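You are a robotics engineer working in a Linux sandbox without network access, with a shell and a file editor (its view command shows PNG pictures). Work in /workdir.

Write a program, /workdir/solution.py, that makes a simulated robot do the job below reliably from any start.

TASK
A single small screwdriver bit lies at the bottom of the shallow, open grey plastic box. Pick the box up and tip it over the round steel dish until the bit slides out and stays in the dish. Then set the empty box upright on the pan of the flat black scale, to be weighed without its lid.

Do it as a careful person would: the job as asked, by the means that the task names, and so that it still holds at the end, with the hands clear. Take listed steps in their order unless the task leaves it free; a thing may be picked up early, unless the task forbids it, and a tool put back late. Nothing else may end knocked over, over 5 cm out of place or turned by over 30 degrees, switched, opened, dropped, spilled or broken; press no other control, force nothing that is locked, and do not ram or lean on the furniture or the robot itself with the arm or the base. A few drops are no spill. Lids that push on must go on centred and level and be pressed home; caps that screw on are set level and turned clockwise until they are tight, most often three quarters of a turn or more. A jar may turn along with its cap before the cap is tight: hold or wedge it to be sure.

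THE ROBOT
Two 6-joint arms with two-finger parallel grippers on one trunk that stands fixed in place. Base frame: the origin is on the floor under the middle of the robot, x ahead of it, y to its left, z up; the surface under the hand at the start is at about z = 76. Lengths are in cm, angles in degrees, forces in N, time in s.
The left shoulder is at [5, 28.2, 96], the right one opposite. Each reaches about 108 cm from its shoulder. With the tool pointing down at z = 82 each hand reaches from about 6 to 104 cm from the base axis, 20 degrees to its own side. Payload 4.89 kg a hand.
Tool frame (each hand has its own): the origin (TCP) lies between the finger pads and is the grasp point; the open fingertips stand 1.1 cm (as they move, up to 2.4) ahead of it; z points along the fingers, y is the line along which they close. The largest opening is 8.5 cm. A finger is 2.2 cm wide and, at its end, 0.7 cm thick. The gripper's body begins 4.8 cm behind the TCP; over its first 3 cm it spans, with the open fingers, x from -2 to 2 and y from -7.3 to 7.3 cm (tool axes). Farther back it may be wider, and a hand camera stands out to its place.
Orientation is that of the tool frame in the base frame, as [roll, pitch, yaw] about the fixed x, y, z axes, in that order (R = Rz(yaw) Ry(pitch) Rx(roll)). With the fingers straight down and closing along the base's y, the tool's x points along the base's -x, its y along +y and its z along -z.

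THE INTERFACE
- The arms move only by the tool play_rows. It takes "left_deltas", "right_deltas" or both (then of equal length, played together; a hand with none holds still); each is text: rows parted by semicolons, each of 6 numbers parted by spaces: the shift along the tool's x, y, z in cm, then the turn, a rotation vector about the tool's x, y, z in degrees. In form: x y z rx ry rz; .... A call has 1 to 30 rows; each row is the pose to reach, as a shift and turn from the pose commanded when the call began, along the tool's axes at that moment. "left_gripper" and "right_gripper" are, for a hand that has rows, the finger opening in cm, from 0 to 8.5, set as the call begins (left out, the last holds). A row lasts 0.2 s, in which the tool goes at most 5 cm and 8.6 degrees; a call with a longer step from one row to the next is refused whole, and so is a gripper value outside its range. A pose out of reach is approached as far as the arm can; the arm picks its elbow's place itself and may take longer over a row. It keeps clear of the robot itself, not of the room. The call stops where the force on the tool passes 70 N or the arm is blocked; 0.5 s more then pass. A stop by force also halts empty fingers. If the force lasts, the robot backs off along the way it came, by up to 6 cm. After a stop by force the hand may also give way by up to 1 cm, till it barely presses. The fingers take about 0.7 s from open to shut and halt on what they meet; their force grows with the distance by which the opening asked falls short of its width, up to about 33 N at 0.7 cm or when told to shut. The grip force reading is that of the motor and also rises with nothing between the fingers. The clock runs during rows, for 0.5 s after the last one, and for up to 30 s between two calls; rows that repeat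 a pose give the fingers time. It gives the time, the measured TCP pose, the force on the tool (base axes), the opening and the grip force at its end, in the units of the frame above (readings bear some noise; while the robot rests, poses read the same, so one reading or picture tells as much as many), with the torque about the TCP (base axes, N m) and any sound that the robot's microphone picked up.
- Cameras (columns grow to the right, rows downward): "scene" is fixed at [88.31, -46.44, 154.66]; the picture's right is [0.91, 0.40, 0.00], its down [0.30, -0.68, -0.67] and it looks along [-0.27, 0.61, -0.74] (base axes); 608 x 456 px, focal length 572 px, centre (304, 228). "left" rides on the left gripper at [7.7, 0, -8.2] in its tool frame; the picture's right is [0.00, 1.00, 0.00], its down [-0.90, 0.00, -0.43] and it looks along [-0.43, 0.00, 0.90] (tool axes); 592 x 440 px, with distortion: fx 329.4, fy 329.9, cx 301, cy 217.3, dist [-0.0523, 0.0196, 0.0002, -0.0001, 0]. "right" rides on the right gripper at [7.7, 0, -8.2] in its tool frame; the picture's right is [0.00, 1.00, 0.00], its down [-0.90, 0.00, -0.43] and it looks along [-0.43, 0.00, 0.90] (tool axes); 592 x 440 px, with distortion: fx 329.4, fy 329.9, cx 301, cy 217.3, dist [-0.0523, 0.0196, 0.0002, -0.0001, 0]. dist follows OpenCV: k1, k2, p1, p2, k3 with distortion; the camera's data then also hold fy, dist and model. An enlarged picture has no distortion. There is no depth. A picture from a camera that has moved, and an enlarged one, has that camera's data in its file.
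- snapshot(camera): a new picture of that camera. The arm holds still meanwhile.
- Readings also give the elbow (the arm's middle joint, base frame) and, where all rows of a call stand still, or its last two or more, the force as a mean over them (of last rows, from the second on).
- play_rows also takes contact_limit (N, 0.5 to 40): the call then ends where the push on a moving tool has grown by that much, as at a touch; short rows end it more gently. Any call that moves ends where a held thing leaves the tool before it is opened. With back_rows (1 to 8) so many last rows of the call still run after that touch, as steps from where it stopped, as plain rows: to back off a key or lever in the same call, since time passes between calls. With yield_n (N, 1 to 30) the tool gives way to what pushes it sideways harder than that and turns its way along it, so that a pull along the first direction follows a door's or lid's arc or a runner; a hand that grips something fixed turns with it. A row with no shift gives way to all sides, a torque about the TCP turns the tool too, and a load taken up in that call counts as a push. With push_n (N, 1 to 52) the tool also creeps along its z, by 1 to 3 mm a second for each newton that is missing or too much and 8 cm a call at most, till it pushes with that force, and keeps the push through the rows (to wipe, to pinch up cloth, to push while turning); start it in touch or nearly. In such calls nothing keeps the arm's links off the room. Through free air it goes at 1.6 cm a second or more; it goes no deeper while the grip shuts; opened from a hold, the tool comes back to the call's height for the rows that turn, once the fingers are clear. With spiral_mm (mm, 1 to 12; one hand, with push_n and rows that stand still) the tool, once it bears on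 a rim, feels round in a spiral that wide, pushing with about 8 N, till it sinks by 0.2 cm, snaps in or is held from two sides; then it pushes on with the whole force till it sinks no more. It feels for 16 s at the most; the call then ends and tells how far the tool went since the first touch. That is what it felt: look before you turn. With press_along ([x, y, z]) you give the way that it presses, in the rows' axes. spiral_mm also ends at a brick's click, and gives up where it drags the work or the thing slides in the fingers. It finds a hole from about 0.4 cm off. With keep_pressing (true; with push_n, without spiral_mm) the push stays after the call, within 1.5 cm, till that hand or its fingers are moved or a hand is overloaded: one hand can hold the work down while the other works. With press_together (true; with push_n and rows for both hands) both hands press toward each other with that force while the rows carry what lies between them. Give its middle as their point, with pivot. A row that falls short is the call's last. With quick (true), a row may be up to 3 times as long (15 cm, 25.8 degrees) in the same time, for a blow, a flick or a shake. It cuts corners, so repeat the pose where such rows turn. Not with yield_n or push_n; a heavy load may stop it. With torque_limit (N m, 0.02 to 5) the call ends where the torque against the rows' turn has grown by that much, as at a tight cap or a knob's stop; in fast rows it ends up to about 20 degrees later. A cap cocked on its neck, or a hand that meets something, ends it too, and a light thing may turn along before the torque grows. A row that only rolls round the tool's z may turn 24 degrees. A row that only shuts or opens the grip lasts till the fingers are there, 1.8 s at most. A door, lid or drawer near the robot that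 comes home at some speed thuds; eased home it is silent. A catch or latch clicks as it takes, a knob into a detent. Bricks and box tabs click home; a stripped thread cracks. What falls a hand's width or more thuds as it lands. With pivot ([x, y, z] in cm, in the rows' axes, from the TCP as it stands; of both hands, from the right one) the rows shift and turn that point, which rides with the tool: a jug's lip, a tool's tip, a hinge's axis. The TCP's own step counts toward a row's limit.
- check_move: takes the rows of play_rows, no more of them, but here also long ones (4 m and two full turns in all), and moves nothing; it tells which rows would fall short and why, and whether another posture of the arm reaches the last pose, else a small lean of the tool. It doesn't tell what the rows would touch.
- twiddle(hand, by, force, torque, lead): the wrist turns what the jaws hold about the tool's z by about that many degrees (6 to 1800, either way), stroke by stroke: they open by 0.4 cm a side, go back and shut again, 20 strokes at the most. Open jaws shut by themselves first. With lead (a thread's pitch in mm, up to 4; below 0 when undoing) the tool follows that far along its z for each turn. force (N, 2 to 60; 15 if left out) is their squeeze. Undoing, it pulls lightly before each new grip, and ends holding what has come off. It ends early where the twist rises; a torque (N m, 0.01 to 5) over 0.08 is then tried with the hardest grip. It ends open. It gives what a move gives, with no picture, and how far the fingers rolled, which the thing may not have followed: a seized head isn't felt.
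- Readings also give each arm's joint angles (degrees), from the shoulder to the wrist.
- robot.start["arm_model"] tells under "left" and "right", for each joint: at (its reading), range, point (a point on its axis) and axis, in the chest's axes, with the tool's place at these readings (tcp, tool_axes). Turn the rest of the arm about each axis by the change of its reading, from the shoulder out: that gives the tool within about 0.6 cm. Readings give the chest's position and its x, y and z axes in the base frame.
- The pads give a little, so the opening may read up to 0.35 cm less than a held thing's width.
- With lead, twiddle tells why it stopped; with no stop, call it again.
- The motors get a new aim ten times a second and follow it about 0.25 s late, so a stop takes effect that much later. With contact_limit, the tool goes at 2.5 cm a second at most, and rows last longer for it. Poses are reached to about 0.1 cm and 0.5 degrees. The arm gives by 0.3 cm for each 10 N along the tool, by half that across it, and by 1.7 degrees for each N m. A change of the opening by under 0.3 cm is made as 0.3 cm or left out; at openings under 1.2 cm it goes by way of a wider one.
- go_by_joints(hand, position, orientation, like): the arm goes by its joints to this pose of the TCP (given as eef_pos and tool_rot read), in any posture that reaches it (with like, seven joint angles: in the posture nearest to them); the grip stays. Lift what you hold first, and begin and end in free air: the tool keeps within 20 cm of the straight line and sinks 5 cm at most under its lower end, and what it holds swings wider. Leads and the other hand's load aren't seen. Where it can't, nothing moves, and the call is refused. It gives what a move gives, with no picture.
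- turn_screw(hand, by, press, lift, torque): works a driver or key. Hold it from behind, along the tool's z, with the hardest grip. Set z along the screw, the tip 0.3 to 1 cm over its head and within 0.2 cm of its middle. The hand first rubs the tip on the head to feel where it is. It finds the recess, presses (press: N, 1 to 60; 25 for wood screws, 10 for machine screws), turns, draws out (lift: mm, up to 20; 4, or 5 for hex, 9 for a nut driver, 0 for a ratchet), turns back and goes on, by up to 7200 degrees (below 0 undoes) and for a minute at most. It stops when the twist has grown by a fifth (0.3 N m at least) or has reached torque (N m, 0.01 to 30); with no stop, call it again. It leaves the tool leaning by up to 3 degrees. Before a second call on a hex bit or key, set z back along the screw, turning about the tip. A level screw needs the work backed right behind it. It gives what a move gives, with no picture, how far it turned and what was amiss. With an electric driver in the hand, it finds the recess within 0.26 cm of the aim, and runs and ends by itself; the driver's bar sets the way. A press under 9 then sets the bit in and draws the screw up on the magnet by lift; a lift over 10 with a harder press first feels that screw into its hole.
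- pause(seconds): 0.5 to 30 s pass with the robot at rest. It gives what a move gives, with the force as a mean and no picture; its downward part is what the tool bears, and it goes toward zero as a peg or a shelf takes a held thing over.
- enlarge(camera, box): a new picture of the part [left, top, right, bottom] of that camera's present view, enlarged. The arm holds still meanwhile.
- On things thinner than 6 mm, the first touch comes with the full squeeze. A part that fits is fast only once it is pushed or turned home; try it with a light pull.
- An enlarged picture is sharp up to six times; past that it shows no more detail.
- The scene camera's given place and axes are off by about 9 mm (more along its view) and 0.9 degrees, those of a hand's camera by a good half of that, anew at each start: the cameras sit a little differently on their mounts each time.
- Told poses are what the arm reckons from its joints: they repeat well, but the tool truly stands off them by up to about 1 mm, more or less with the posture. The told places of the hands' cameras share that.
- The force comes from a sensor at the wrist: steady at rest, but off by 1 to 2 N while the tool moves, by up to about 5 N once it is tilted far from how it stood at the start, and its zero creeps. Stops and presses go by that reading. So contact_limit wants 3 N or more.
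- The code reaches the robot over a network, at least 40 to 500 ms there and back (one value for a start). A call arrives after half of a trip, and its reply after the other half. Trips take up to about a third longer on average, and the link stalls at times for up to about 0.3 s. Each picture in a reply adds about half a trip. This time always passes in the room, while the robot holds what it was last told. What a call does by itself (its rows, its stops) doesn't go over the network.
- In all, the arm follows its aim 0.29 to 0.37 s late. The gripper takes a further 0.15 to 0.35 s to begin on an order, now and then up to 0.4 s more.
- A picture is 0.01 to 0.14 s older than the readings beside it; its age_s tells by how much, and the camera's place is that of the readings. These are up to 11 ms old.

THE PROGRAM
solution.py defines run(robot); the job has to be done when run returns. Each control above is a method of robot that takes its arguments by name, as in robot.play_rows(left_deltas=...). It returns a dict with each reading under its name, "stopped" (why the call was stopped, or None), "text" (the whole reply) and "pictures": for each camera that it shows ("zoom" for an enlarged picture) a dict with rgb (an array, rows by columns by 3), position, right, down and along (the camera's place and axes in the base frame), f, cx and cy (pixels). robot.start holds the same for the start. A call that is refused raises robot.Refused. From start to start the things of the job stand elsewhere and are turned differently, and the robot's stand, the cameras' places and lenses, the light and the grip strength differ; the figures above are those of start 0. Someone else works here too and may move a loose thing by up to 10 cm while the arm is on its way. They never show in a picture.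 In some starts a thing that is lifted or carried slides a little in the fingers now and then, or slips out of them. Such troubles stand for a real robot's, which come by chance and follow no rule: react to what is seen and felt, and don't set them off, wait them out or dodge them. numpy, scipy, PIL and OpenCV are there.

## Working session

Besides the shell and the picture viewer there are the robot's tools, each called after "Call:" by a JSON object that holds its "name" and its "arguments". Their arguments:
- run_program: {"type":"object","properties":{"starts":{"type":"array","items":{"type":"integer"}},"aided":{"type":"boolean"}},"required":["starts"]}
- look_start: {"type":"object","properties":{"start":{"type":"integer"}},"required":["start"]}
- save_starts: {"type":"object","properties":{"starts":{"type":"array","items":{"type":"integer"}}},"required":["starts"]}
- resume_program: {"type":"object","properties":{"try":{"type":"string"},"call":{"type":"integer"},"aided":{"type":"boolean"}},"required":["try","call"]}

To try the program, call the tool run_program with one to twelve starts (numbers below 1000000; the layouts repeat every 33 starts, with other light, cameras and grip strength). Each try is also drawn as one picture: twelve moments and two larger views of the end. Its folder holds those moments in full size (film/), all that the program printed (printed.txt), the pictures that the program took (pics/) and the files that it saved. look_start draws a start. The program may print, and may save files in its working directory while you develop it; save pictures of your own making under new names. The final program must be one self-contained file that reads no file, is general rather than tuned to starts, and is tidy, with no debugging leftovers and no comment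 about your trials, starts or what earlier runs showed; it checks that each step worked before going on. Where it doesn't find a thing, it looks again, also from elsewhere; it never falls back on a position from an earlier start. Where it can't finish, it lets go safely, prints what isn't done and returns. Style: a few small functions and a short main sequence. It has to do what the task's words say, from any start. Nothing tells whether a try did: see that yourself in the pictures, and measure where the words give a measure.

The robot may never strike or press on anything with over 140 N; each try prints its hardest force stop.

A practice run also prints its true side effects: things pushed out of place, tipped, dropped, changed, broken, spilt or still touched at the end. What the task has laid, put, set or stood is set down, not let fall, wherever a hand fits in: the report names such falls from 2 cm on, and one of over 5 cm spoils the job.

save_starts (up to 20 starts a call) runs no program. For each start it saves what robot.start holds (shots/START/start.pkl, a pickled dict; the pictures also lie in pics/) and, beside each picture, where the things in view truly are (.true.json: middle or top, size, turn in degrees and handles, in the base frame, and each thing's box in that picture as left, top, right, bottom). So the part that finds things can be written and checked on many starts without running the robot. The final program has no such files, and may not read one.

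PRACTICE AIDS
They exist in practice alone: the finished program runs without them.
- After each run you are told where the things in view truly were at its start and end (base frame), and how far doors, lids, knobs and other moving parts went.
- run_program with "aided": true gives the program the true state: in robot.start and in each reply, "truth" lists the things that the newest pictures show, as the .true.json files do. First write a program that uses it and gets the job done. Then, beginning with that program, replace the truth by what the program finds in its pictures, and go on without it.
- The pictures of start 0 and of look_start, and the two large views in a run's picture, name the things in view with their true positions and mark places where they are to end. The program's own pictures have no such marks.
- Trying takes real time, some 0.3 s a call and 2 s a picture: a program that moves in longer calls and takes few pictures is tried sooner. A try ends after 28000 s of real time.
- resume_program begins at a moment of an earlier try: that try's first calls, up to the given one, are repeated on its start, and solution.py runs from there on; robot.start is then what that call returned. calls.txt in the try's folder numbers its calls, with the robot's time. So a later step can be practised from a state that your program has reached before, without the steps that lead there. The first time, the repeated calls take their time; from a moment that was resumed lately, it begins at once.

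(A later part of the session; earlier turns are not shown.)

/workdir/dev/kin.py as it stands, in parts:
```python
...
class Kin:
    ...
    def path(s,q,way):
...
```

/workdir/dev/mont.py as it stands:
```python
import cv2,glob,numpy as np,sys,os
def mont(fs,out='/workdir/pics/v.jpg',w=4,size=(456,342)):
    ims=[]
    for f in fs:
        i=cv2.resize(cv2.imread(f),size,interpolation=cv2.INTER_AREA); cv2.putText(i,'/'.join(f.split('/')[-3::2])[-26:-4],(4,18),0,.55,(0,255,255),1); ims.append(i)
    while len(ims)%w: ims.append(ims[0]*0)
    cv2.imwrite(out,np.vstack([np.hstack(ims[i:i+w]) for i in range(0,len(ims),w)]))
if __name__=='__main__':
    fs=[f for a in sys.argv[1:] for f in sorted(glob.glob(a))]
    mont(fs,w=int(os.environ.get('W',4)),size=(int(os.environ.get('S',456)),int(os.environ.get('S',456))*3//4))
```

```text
truly, parts that move: screen cleaner bottle trigger turns from 0 (shut) to 20 (open) degrees: -0 at the start, -0 to -0 on the way, -0 at the end; parts scale tare button slides from 0 (shut) to 2 (open) mm: -0 at the start, -0 to -0 on the way, -0 at the end; fan rotor turns from 0 (shut) to 360 (open) degrees: -0 at the start, -0 to -0 on the way, -0 at the end; top left parts cabinet drawer slides from 0 (shut) to 125 (open) mm: 0 at the start, 0 to 0 on the way, 0 at the end; second left parts cabinet drawer slides from 0 (shut) to 125 (open) mm: 0 at the start, 0 to 0 on the way, 0 at the end; top second parts cabinet drawer slides from 0 (shut) to 125 (open) mm: 0 at the start, 0 to 0 on the way, 0 at the end; third second parts cabinet drawer slides from 0 (shut) to 125 (open) mm: 0 at the start, 0 to 0 on the way, 0 at the end; bottom second parts cabinet drawer slides from 0 (shut) to 125 (open) mm: 0 at the start, 0 to 0 on the way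, 0 at the end
Setback: a move was cut short: stopped in row 3 (left hand): the held thing left the tool; the commanded pose is now the measured one.

start 118: the program ran to its end; ended at 59 s after 34 calls; force stops 0; side effects: none; picture: runs/019_start118/film.png
truly, at the start (base frame, cm): grey project box middle [73.0, -9.0, 78.0], turned -90.0 degrees; steel parts dish middle [90.0, -5.0, 77.7], turned -90.0 degrees; parts scale pan top [79.8, 9.5, 77.8], turned -90.0 degrees; screen cleaner bottle trigger middle [44.0, -7.9, 94.0], turned to -0.0 degrees (shut 0.0, open 20.0); screen cleaner bottle middle [44.0, -11.0, 87.2], turned -90.0 degrees; lid middle [45.0, 2.0, 88.7], turned -90.0 degrees; project box lid middle [50.0, -45.0, 76.5], turned -90.0 degrees; usb stick middle [70.0, -34.0, 76.4], turned -60.0 degrees; rinsing glass middle [48.0, 12.0, 80.6], turned -90.0 degrees; fan rotor middle [72.0, -23.0, 77.4], turned to -0.0 degrees (shut 0.0, open 360.0); computer fan middle [72.2, -23.0, 77.3], turned -100.0 degrees; alcohol bottle middle [45.0, 2.0, 82.6], turned -90.0 degrees; screwdriver bit middle [73.0, -9.0, 76.7], turned -90.0 degrees
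truly, at the end (base frame, cm): grey project box middle [80.0, 10.0, 79.8], turned -89.0 degrees; steel parts dish middle [90.0, -5.0, 77.7], turned -90.0 degrees; parts scale pan top [79.8, 9.5, 77.8], turned -90.0 degrees; parts scale middle [78.0, 9.5, 76.9], turned -90.0 degrees; parts scale tare button middle [69.4, 4.0, 77.9], slid to -0.0 (shut 0.0, open 0.2); marker pen middle [95.0, 9.0, 76.9], turned -80.0 degrees; screen cleaner bottle trigger middle [44.0, -7.9, 94.0], turned to -0.0 degrees (shut 0.0, open 20.0); top left parts cabinet drawer middle [111.3, 11.5, 100.8], slid to 0.0 (shut 0.0, open 12.5); second left parts cabinet drawer middle [111.3, 11.5, 93.5], slid to 0.0 (shut 0.0, open 12.5); screwdriver bit middle [88.6, -6.7, 77.4], turned 136.0 degrees; screen cleaner bottle middle [44.0, -11.0, 87.2], turned -90.0 degrees; third left parts cabinet drawer middle [111.3, 11.5, 86.2], slid to 0.0 (shut 0.0, open 12.5); top second parts cabinet drawer middle [111.3, 1.8, 100.8], slid to 0.0 (shut 0.0, open 12.5); second second parts cabinet drawer middle [111.3, 1.8, 93.5], slid to 0.0 (shut 0.0, open 12.5); third second parts cabinet drawer middle [111.3, 1.8, 86.2], slid to 0.0 (shut 0.0, open 12.5); bottom left parts cabinet drawer middle [111.3, 11.5, 78.9], slid to 0.0 (shut 0.0, open 12.5)
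truly, parts that move: screen cleaner bottle trigger turns from 0 (shut) to 20 (open) degrees: -0 at the start, -0 to -0 on the way, -0 at the end; fan rotor turns from 0 (shut) to 360 (open) degrees: -0 at the start, -0 to -0 on the way, -0 at the end; top left parts cabinet drawer slides from 0 (shut) to 125 (open) mm: 0 at the start, 0 to 0 on the way, 0 at the end; parts scale tare button slides from 0 (shut) to 2 (open) mm: -0 at the start, -0 to -0 on the way, -0 at the end; second left parts cabinet drawer slides from 0 (shut) to 125 (open) mm: 0 at the start, 0 to 0 on the way, 0 at the end; top second parts cabinet drawer slides from 0 (shut) to 125 (open) mm: 0 at the start, 0 to 0 on the way, 0 at the end; third left parts cabinet drawer slides from 0 (shut) to 125 (open) mm: 0 at the start, 0 to 0 on the way, 0 at the end; second second parts cabinet drawer slides from 0 (shut) to 125 (open) mm: 0 at the start, 0 to 0 on the way, 0 at the end

start 119: the program ran to its end; ended at 61 s after 34 calls; force stops 0; side effects: none; picture: runs/019_start119/film.png
truly, at the start (base frame, cm): grey project box middle [78.0, -9.0, 78.0], turned -90.0 degrees; steel parts dish middle [95.0, -5.0, 77.7], turned -90.0 degrees; parts scale pan top [84.8, 9.5, 77.8], turned -90.0 degrees; screen cleaner bottle trigger middle [49.0, -7.9, 94.0], turned to -0.0 degrees (shut 0.0, open 20.0); lid middle [50.0, 2.0, 88.7], turned -90.0 degrees; screen cleaner bottle middle [49.0, -11.0, 87.2], turned -90.0 degrees; rinsing glass middle [53.0, 12.0, 80.6], turned -90.0 degrees; alcohol bottle middle [50.0, 2.0, 82.6], turned -90.0 degrees; fan rotor middle [77.0, -23.0, 77.4], turned to -0.0 degrees (shut 0.0, open 360.0); computer fan middle [77.2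, -23.0, 77.3], turned -100.0 degrees; usb stick middle [75.0, -34.0, 76.4], turned -60.0 degrees; project box lid middle [55.0, -45.0, 76.5], turned -90.0 degrees; screwdriver bit middle [78.0, -9.0, 76.7], turned -90.0 degrees
truly, at the end (base frame, cm): grey project box middle [84.9, 9.4, 79.8], turned -90.0 degrees; steel parts dish middle [95.0, -5.0, 77.7], turned -90.0 degrees; parts scale pan top [84.8, 9.5, 77.8], turned -90.0 degrees; parts scale middle [83.0, 9.5, 76.9], turned -90.0 degrees; parts scale tare button middle [74.4, 4.0, 77.9], slid to -0.0 (shut 0.0, open 0.2); marker pen middle [100.0, 9.0, 76.9], turned -80.0 degrees; screen cleaner bottle trigger middle [49.0, -7.9, 94.0], turned to -0.0 degrees (shut 0.0, open 20.0); screwdriver bit middle [92.6, -3.7, 77.4], turned -80.0 degrees; top left parts cabinet drawer middle [116.3, 11.5, 100.8], slid to 0.0 (shut 0.0, open 12.5); second left parts cabinet drawer middle [116.3, 11.5, 93.5], slid to 0.0 (shut 0.0, open 12.5); screen cleaner bottle middle [49.0, -11.0, 87.2], turned -90.0 degrees; third left parts cabinet drawer middle [116.3, 11.5, 86.2], slid to 0.0 (shut 0.0, open 12.5); top second parts cabinet drawer middle [116.3, 1.8, 100.8], slid to 0.0 (shut 0.0, open 12.5); second second parts cabinet drawer middle [116.3, 1.8, 93.5], slid to 0.0 (shut 0.0, open 12.5); third second parts cabinet drawer middle [116.3, 1.8, 86.2], slid to 0.0 (shut 0.0, open 12.5); lid middle [50.0, 2.0, 88.7], turned -90.0 degrees
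truly, parts that move: screen cleaner bottle trigger turns from 0 (shut) to 20 (open) degrees: -0 at the start, -0 to -0 on the way, -0 at the end; fan rotor turns from 0 (shut) to 360 (open) degrees: -0 at the start, -0 to -0 on the way, -0 at the end; parts scale tare button slides from 0 (shut) to 2 (open) mm: -0 at the start, -0 to -0 on the way, -0 at the end; top left parts cabinet drawer slides from 0 (shut) to 125 (open) mm: 0 at the start, 0 to 0 on the way, 0 at the end; second left parts cabinet drawer slides from 0 (shut) to 125 (open) mm: 0 at the start, 0 to 0 on the way, 0 at the end; third second parts cabinet drawer slides from 0 (shut) to 125 (open) mm: 0 at the start, 0 to 0 on the way, 0 at the end; bottom second parts cabinet drawer slides from 0 (shut) to 125 (open) mm: 0 at the start, 0 to 0 on the way, 0 at the end; second second parts cabinet drawer slides from 0 (shut) to 125 (open) mm: 0 at the start, 0 to 0 on the way, 0 at the end

start 123: the program ran to its end; ended at 52 s after 34 calls; force stops 0; side effects: none; picture: runs/019_start123/film.png
truly, at the start (base frame, cm): grey project box middle [83.0, -4.0, 78.0], turned -90.0 degrees; steel parts dish middle [100.0, 0.0, 77.7], turned -90.0 degrees; parts scale pan top [89.8, 14.5, 77.8], turned -90.0 degrees; screen cleaner bottle trigger middle [54.0, -2.9, 94.0], turned to -0.0 degrees (shut 0.0, open 20.0); lid middle [55.0, 7.0, 88.7], turned -90.0 degrees; screen cleaner bottle middle [54.0, -6.0, 87.2], turned -90.0 degrees; rinsing glass middle [58.0, 17.0, 80.6], turned -90.0 degrees; alcohol bottle middle [55.0, 7.0, 82.6], turned -90.0 degrees; project box lid middle [60.0, -40.0, 76.5], turned -90.0 degrees; usb stick middle [80.0, -29.0, 76.4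], turned -60.0 degrees; fan rotor middle [82.0, -18.0, 77.4], turned to -0.0 degrees (shut 0.0, open 360.0)
truly, at the end (base frame, cm): grey project box middle [89.5, 15.0, 79.8], turned -90.0 degrees; steel parts dish middle [100.0, 0.0, 77.7], turned -90.0 degrees; parts scale pan top [89.8, 14.5, 77.8], turned -90.0 degrees; parts scale middle [88.0, 14.5, 76.9], turned -90.0 degrees; parts scale tare button middle [79.4, 9.0, 77.9], slid to -0.0 (shut 0.0, open 0.2); marker pen middle [105.0, 14.0, 76.9], turned -80.0 degrees; screen cleaner bottle trigger middle [54.0, -2.9, 94.0], turned to -0.0 degrees (shut 0.0, open 20.0); screwdriver bit middle [97.7, 0.4, 77.4], turned 73.0 degrees; screen cleaner bottle middle [54.0, -6.0, 87.2], turned -90.0 degrees; third left parts cabinet drawer middle [121.3, 16.5, 86.2], slid to 0.0 (shut 0.0, open 12.5); top second parts cabinet drawer middle [121.3, 6.8, 100.8], slid to 0.0 (shut 0.0, open 12.5); second second parts cabinet drawer middle [121.3, 6.8, 93.5], slid to 0.0 (shut 0.0, open 12.5); rinsing glass middle [58.0, 17.0, 80.6], turned -90.0 degrees; third second parts cabinet drawer middle [121.3, 6.8, 86.2], slid to 0.0 (shut 0.0, open 12.5); bottom left parts cabinet drawer middle [121.3, 16.5, 78.9], slid to 0.0 (shut 0.0, open 12.5); project box lid middle [60.0, -40.0, 76.5], turned -90.0 degrees
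truly, parts that move: screen cleaner bottle trigger turns from 0 (shut) to 20 (open) degrees: -0 at the start, -0 to -0 on the way, -0 at the end; fan rotor turns from 0 (shut) to 360 (open) degrees: -0 at the start, -0 to -0 on the way, -0 at the end; parts scale tare button slides from 0 (shut) to 2 (open) mm: -0 at the start, -0 to -0 on the way, -0 at the end; top second parts cabinet drawer slides from 0 (shut) to 125 (open) mm: 0 at the start, 0 to 0 on the way, 0 at the end; third second parts cabinet drawer slides from 0 (shut) to 125 (open) mm: 0 at the start, 0 to 0 on the way, 0 at the end; bottom second parts cabinet drawer slides from 0 (shut) to 125 (open) mm: 0 at the start, 0 to 0 on the way, 0 at the end; second second parts cabinet drawer slides from 0 (shut) to 125 (open) mm: 0 at the start, 0 to 0 on the way, 0 at the end; third third parts cabinet drawer slides from 0 (shut) to 125 (open) mm: 0 at the start, 0 to 0 on the way, 0 at the end

start 126: the program ran to its end; ended at 52 s after 34 calls; force stops 0; side effects: none; picture: runs/019_start126/film.png
truly, at the start (base frame, cm): grey project box middle [83.0, -4.0, 78.0], turned -90.0 degrees; steel parts dish middle [100.0, 0.0, 77.7], turned -90.0 degrees; parts scale pan top [89.8, 14.5, 77.8], turned -90.0 degrees; screen cleaner bottle trigger middle [54.0, -2.9, 94.0], turned to -0.0 degrees (shut 0.0, open 20.0); lid middle [55.0, 7.0, 88.7], turned -90.0 degrees; screen cleaner bottle middle [54.0, -6.0, 87.2], turned -90.0 degrees; rinsing glass middle [58.0, 17.0, 80.6], turned -90.0 degrees; alcohol bottle middle [55.0, 7.0, 82.6], turned -90.0 degrees; project box lid middle [60.0, -40.0, 76.5], turned -90.0 degrees; fan rotor middle [82.0, -18.0, 77.4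], turned to -0.0 degrees (shut 0.0, open 360.0); computer fan middle [82.2, -18.0, 77.3], turned -100.0 degrees; usb stick middle [80.0, -29.0, 76.4], turned -60.0 degrees; parts scale tare button middle [79.4, 9.0, 77.9], slid to -0.0 (shut 0.0, open 0.2)
truly, at the end (base frame, cm): grey project box middle [89.5, 14.8, 79.8], turned -90.0 degrees; steel parts dish middle [100.0, 0.0, 77.7], turned -90.0 degrees; parts scale pan top [89.8, 14.5, 77.8], turned -90.0 degrees; screen cleaner bottle trigger middle [54.0, -2.9, 94.0], turned to -0.0 degrees (shut 0.0, open 20.0); parts scale middle [88.0, 14.5, 76.9], turned -90.0 degrees; parts scale tare button middle [79.4, 9.0, 77.9], slid to -0.0 (shut 0.0, open 0.2); screen cleaner bottle middle [54.0, -6.0, 87.2], turned -90.0 degrees; marker pen middle [105.0, 14.0, 76.9], turned -80.0 degrees; screwdriver bit middle [97.5, 2.7, 77.4], turned 164.0 degrees; lid middle [55.0, 7.0, 88.7], turned -90.0 degrees; third left parts cabinet drawer middle [121.3, 16.5, 86.2], slid to 0.0 (shut 0.0, open 12.5); top second parts cabinet drawer middle [121.3, 6.8, 100.8], slid to 0.0 (shut 0.0, open 12.5); alcohol bottle middle [55.0, 7.0, 82.6], turned -90.0 degrees; third second parts cabinet drawer middle [121.3, 6.8, 86.2], slid to 0.0 (shut 0.0, open 12.5); rinsing glass middle [58.0, 17.0, 80.6], turned -90.0 degrees; bottom left parts cabinet drawer middle [121.3, 16.5, 78.9], slid to 0.0 (shut 0.0, open 12.5)
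truly, parts that move: screen cleaner bottle trigger turns from 0 (shut) to 20 (open) degrees: -0 at the start, -0 to -0 on the way, -0 at the end; fan rotor turns from 0 (shut) to 360 (open) degrees: -0 at the start, -0 to -0 on the way, -0 at the end; parts scale tare button slides from 0 (shut) to 2 (open) mm: -0 at the start, -0 to -0 on the way, -0 at the end; bottom second parts cabinet drawer slides from 0 (shut) to 125 (open) mm: 0 at the start, 0 to 0 on the way, 0 at the end; third third parts cabinet drawer slides from 0 (shut) to 125 (open) mm: 0 at the start, 0 to 0 on the way, 0 at the end; bottom third parts cabinet drawer slides from 0 (shut) to 125 (open) mm: 0 at the start, 0 to 0 on the way, 0 at the end; third second parts cabinet drawer slides from 0 (shut) to 125 (open) mm: 0 at the start, 0 to 0 on the way, 0 at the end; second second parts cabinet drawer slides from 0 (shut) to 125 (open) mm: 0 at the start, 0 to 0 on the way, 0 at the end

start 133: the program ran to its end; ended at 65 s after 34 calls; force stops 0; side effects: none; picture: runs/019_start133/film.png
truly, at the start (base frame, cm): grey project box middle [78.0, -4.0, 78.0], turned -90.0 degrees; steel parts dish middle [95.0, 0.0, 77.7], turned -90.0 degrees; parts scale pan top [84.8, 14.5, 77.8], turned -90.0 degrees; lid middle [50.0, 7.0, 88.7], turned -90.0 degrees; screen cleaner bottle trigger middle [49.0, -2.9, 94.0], turned to -0.0 degrees (shut 0.0, open 20.0); rinsing glass middle [53.0, 17.0, 80.6], turned -90.0 degrees; alcohol bottle middle [50.0, 7.0, 82.6], turned -90.0 degrees; project box lid middle [55.0, -40.0, 76.5], turned -90.0 degrees; screen cleaner bottle middle [49.0, -6.0, 87.2], turned -90.0 degrees; usb stick middle [75.0, -29.0, 76.4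], turned -60.0 degrees; fan rotor middle [77.0, -18.0, 77.4], turned to -0.0 degrees (shut 0.0, open 360.0); computer fan middle [77.2, -18.0, 77.3], turned -100.0 degrees; soldering station plug middle [82.0, -47.0, 79.3], turned 0.0 degrees
truly, at the end (base frame, cm): grey project box middle [84.6, 14.6, 79.8], turned -90.0 degrees; steel parts dish middle [95.0, 0.0, 77.7], turned -90.0 degrees; parts scale pan top [84.8, 14.5, 77.8], turned -90.0 degrees; parts scale middle [83.0, 14.5, 76.9], turned -90.0 degrees; parts scale tare button middle [74.4, 9.0, 77.9], slid to -0.0 (shut 0.0, open 0.2); marker pen middle [100.0, 14.0, 76.9], turned -80.0 degrees; screwdriver bit middle [92.1, 0.2, 77.4], turned 74.0 degrees; top left parts cabinet drawer middle [116.3, 16.5, 100.8], slid to 0.0 (shut 0.0, open 12.5); second left parts cabinet drawer middle [116.3, 16.5, 93.5], slid to 0.0 (shut 0.0, open 12.5); third left parts cabinet drawer middle [116.3, 16.5, 86.2], slid to 0.0 (shut 0.0, open 12.5); screen cleaner bottle trigger middle [49.0, -2.9, 94.0], turned to -0.0 degrees (shut 0.0, open 20.0); top second parts cabinet drawer middle [116.3, 6.8, 100.8], slid to 0.0 (shut 0.0, open 12.5); second second parts cabinet drawer middle [116.3, 6.8, 93.5], slid to 0.0 (shut 0.0, open 12.5); third second parts cabinet drawer middle [116.3, 6.8, 86.2], slid to 0.0 (shut 0.0, open 12.5); rinsing glass middle [53.0, 17.0, 80.6], turned -90.0 degrees; bottom left parts cabinet drawer middle [116.3, 16.5, 78.9], slid to 0.0 (shut 0.0, open 12.5)
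truly, parts that move: screen cleaner bottle trigger turns from 0 (shut) to 20 (open) degrees: -0 at the start, -0 to -0 on the way, -0 at the end; fan rotor turns from 0 (shut) to 360 (open) degrees: -0 at the start, -0 to -0 on the way, -0 at the end; parts scale tare button slides from 0 (shut) to 2 (open) mm: -0 at the start, -0 to -0 on the way, -0 at the end; top left parts cabinet drawer slides from 0 (shut) to 125 (open) mm: 0 at the start, 0 to 0 on the way, 0 at the end; second left parts cabinet drawer slides from 0 (shut) to 125 (open) mm: 0 at the start, 0 to 0 on the way, 0 at the end; top second parts cabinet drawer slides from 0 (shut) to 125 (open) mm: 0 at the start, 0 to 0 on the way, 0 at the end; third second parts cabinet drawer slides from 0 (shut) to 125 (open) mm: 0 at the start, 0 to 0 on the way, 0 at the end; bottom second parts cabinet drawer slides from 0 (shut) to 125 (open) mm: 0 at the start, 0 to 0 on the way, 0 at the end
```

```bash
cd /workdir && python3 - <<'E'
import glob,sys
sys.path.insert(0,'dev')
from mont import mont
fs=[sorted(glob.glob(d+'/pics/*_left.png'))[-1] for d in sorted(glob.glob('runs/019_start*'))]
mont(fs,out='pics/ends.jpg',w=4,size=(380,285))
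E
grep . runs/019_*/printed.txt; sed -n 10,18p runs/019_start117/calls.txt; cmp solution.py runs/019_start133/solution.py && echo same; grep -nE "open\(|pickle|truth|note\(|start [0-9]" solution.py
```

```text
runs/019_start117/printed.txt:Setback: a move was cut short: stopped in row 3 (left hand): the held thing left the tool; the commanded pose is now the measured one.
10 18.0 s play_rows
11 18.2 s snapshot
12 19.8 s play_rows
13 20.1 s snapshot
14 21.9 s play_rows
15 24.5 s play_rows
16 27.1 s play_rows
17 29.4 s play_rows
18 29.6 s snapshot
same
```

View /workdir/pics/ends.jpg

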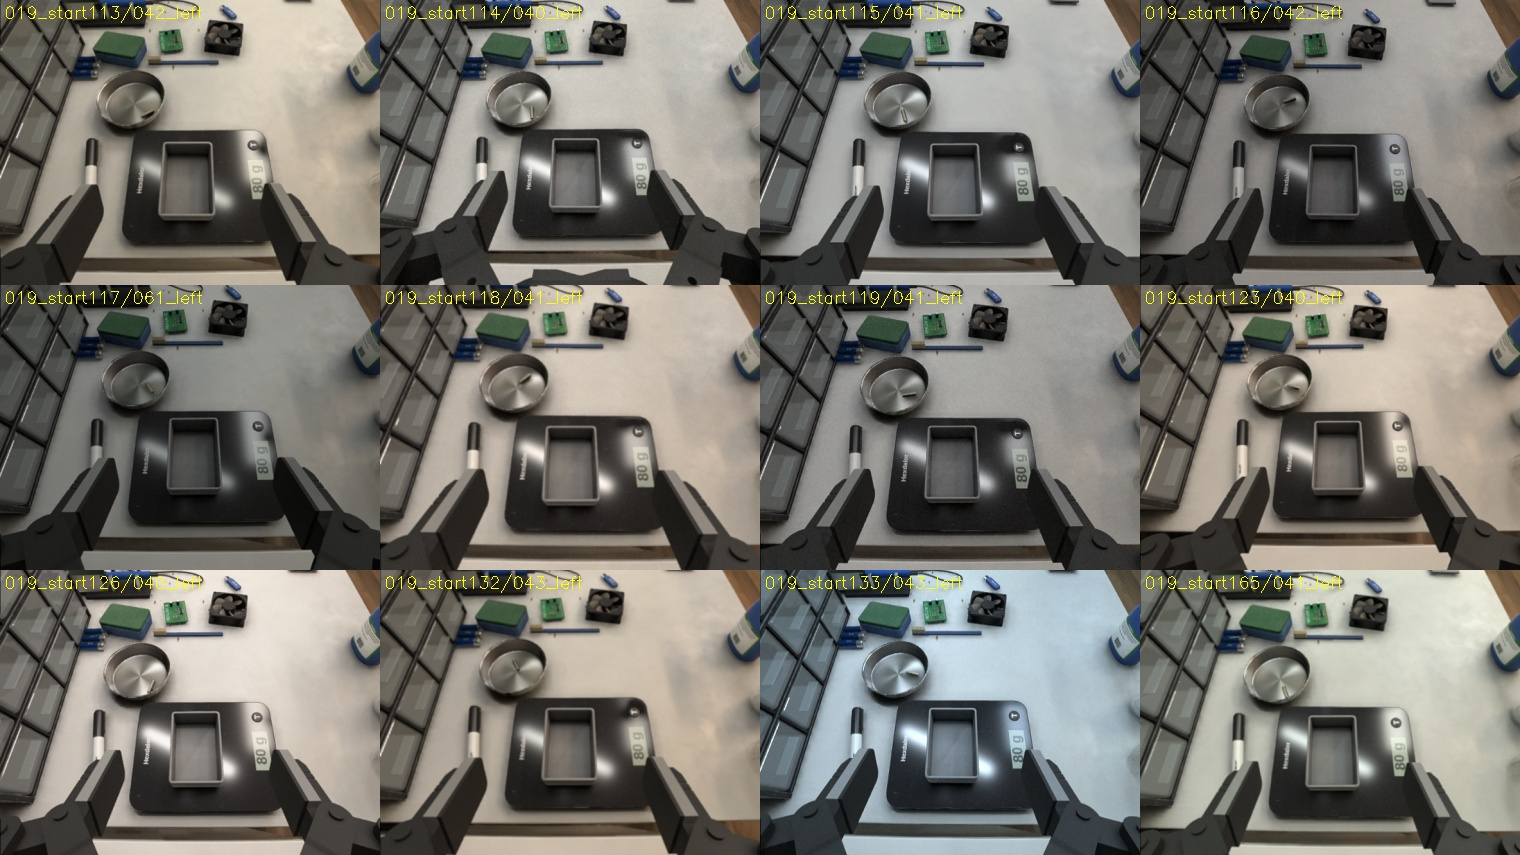

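View /workdir/runs/019_start117/film.png

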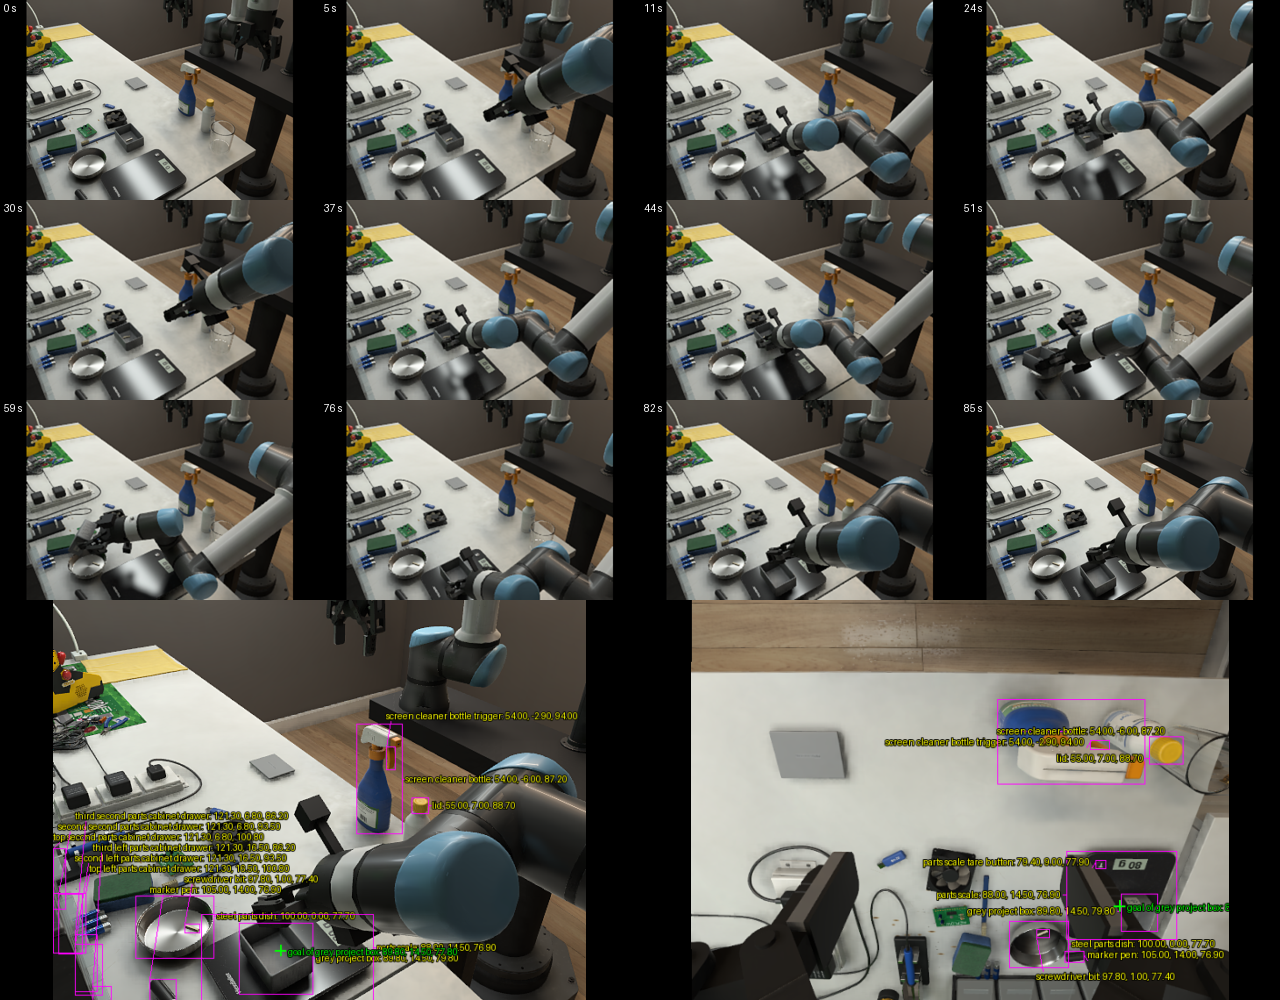

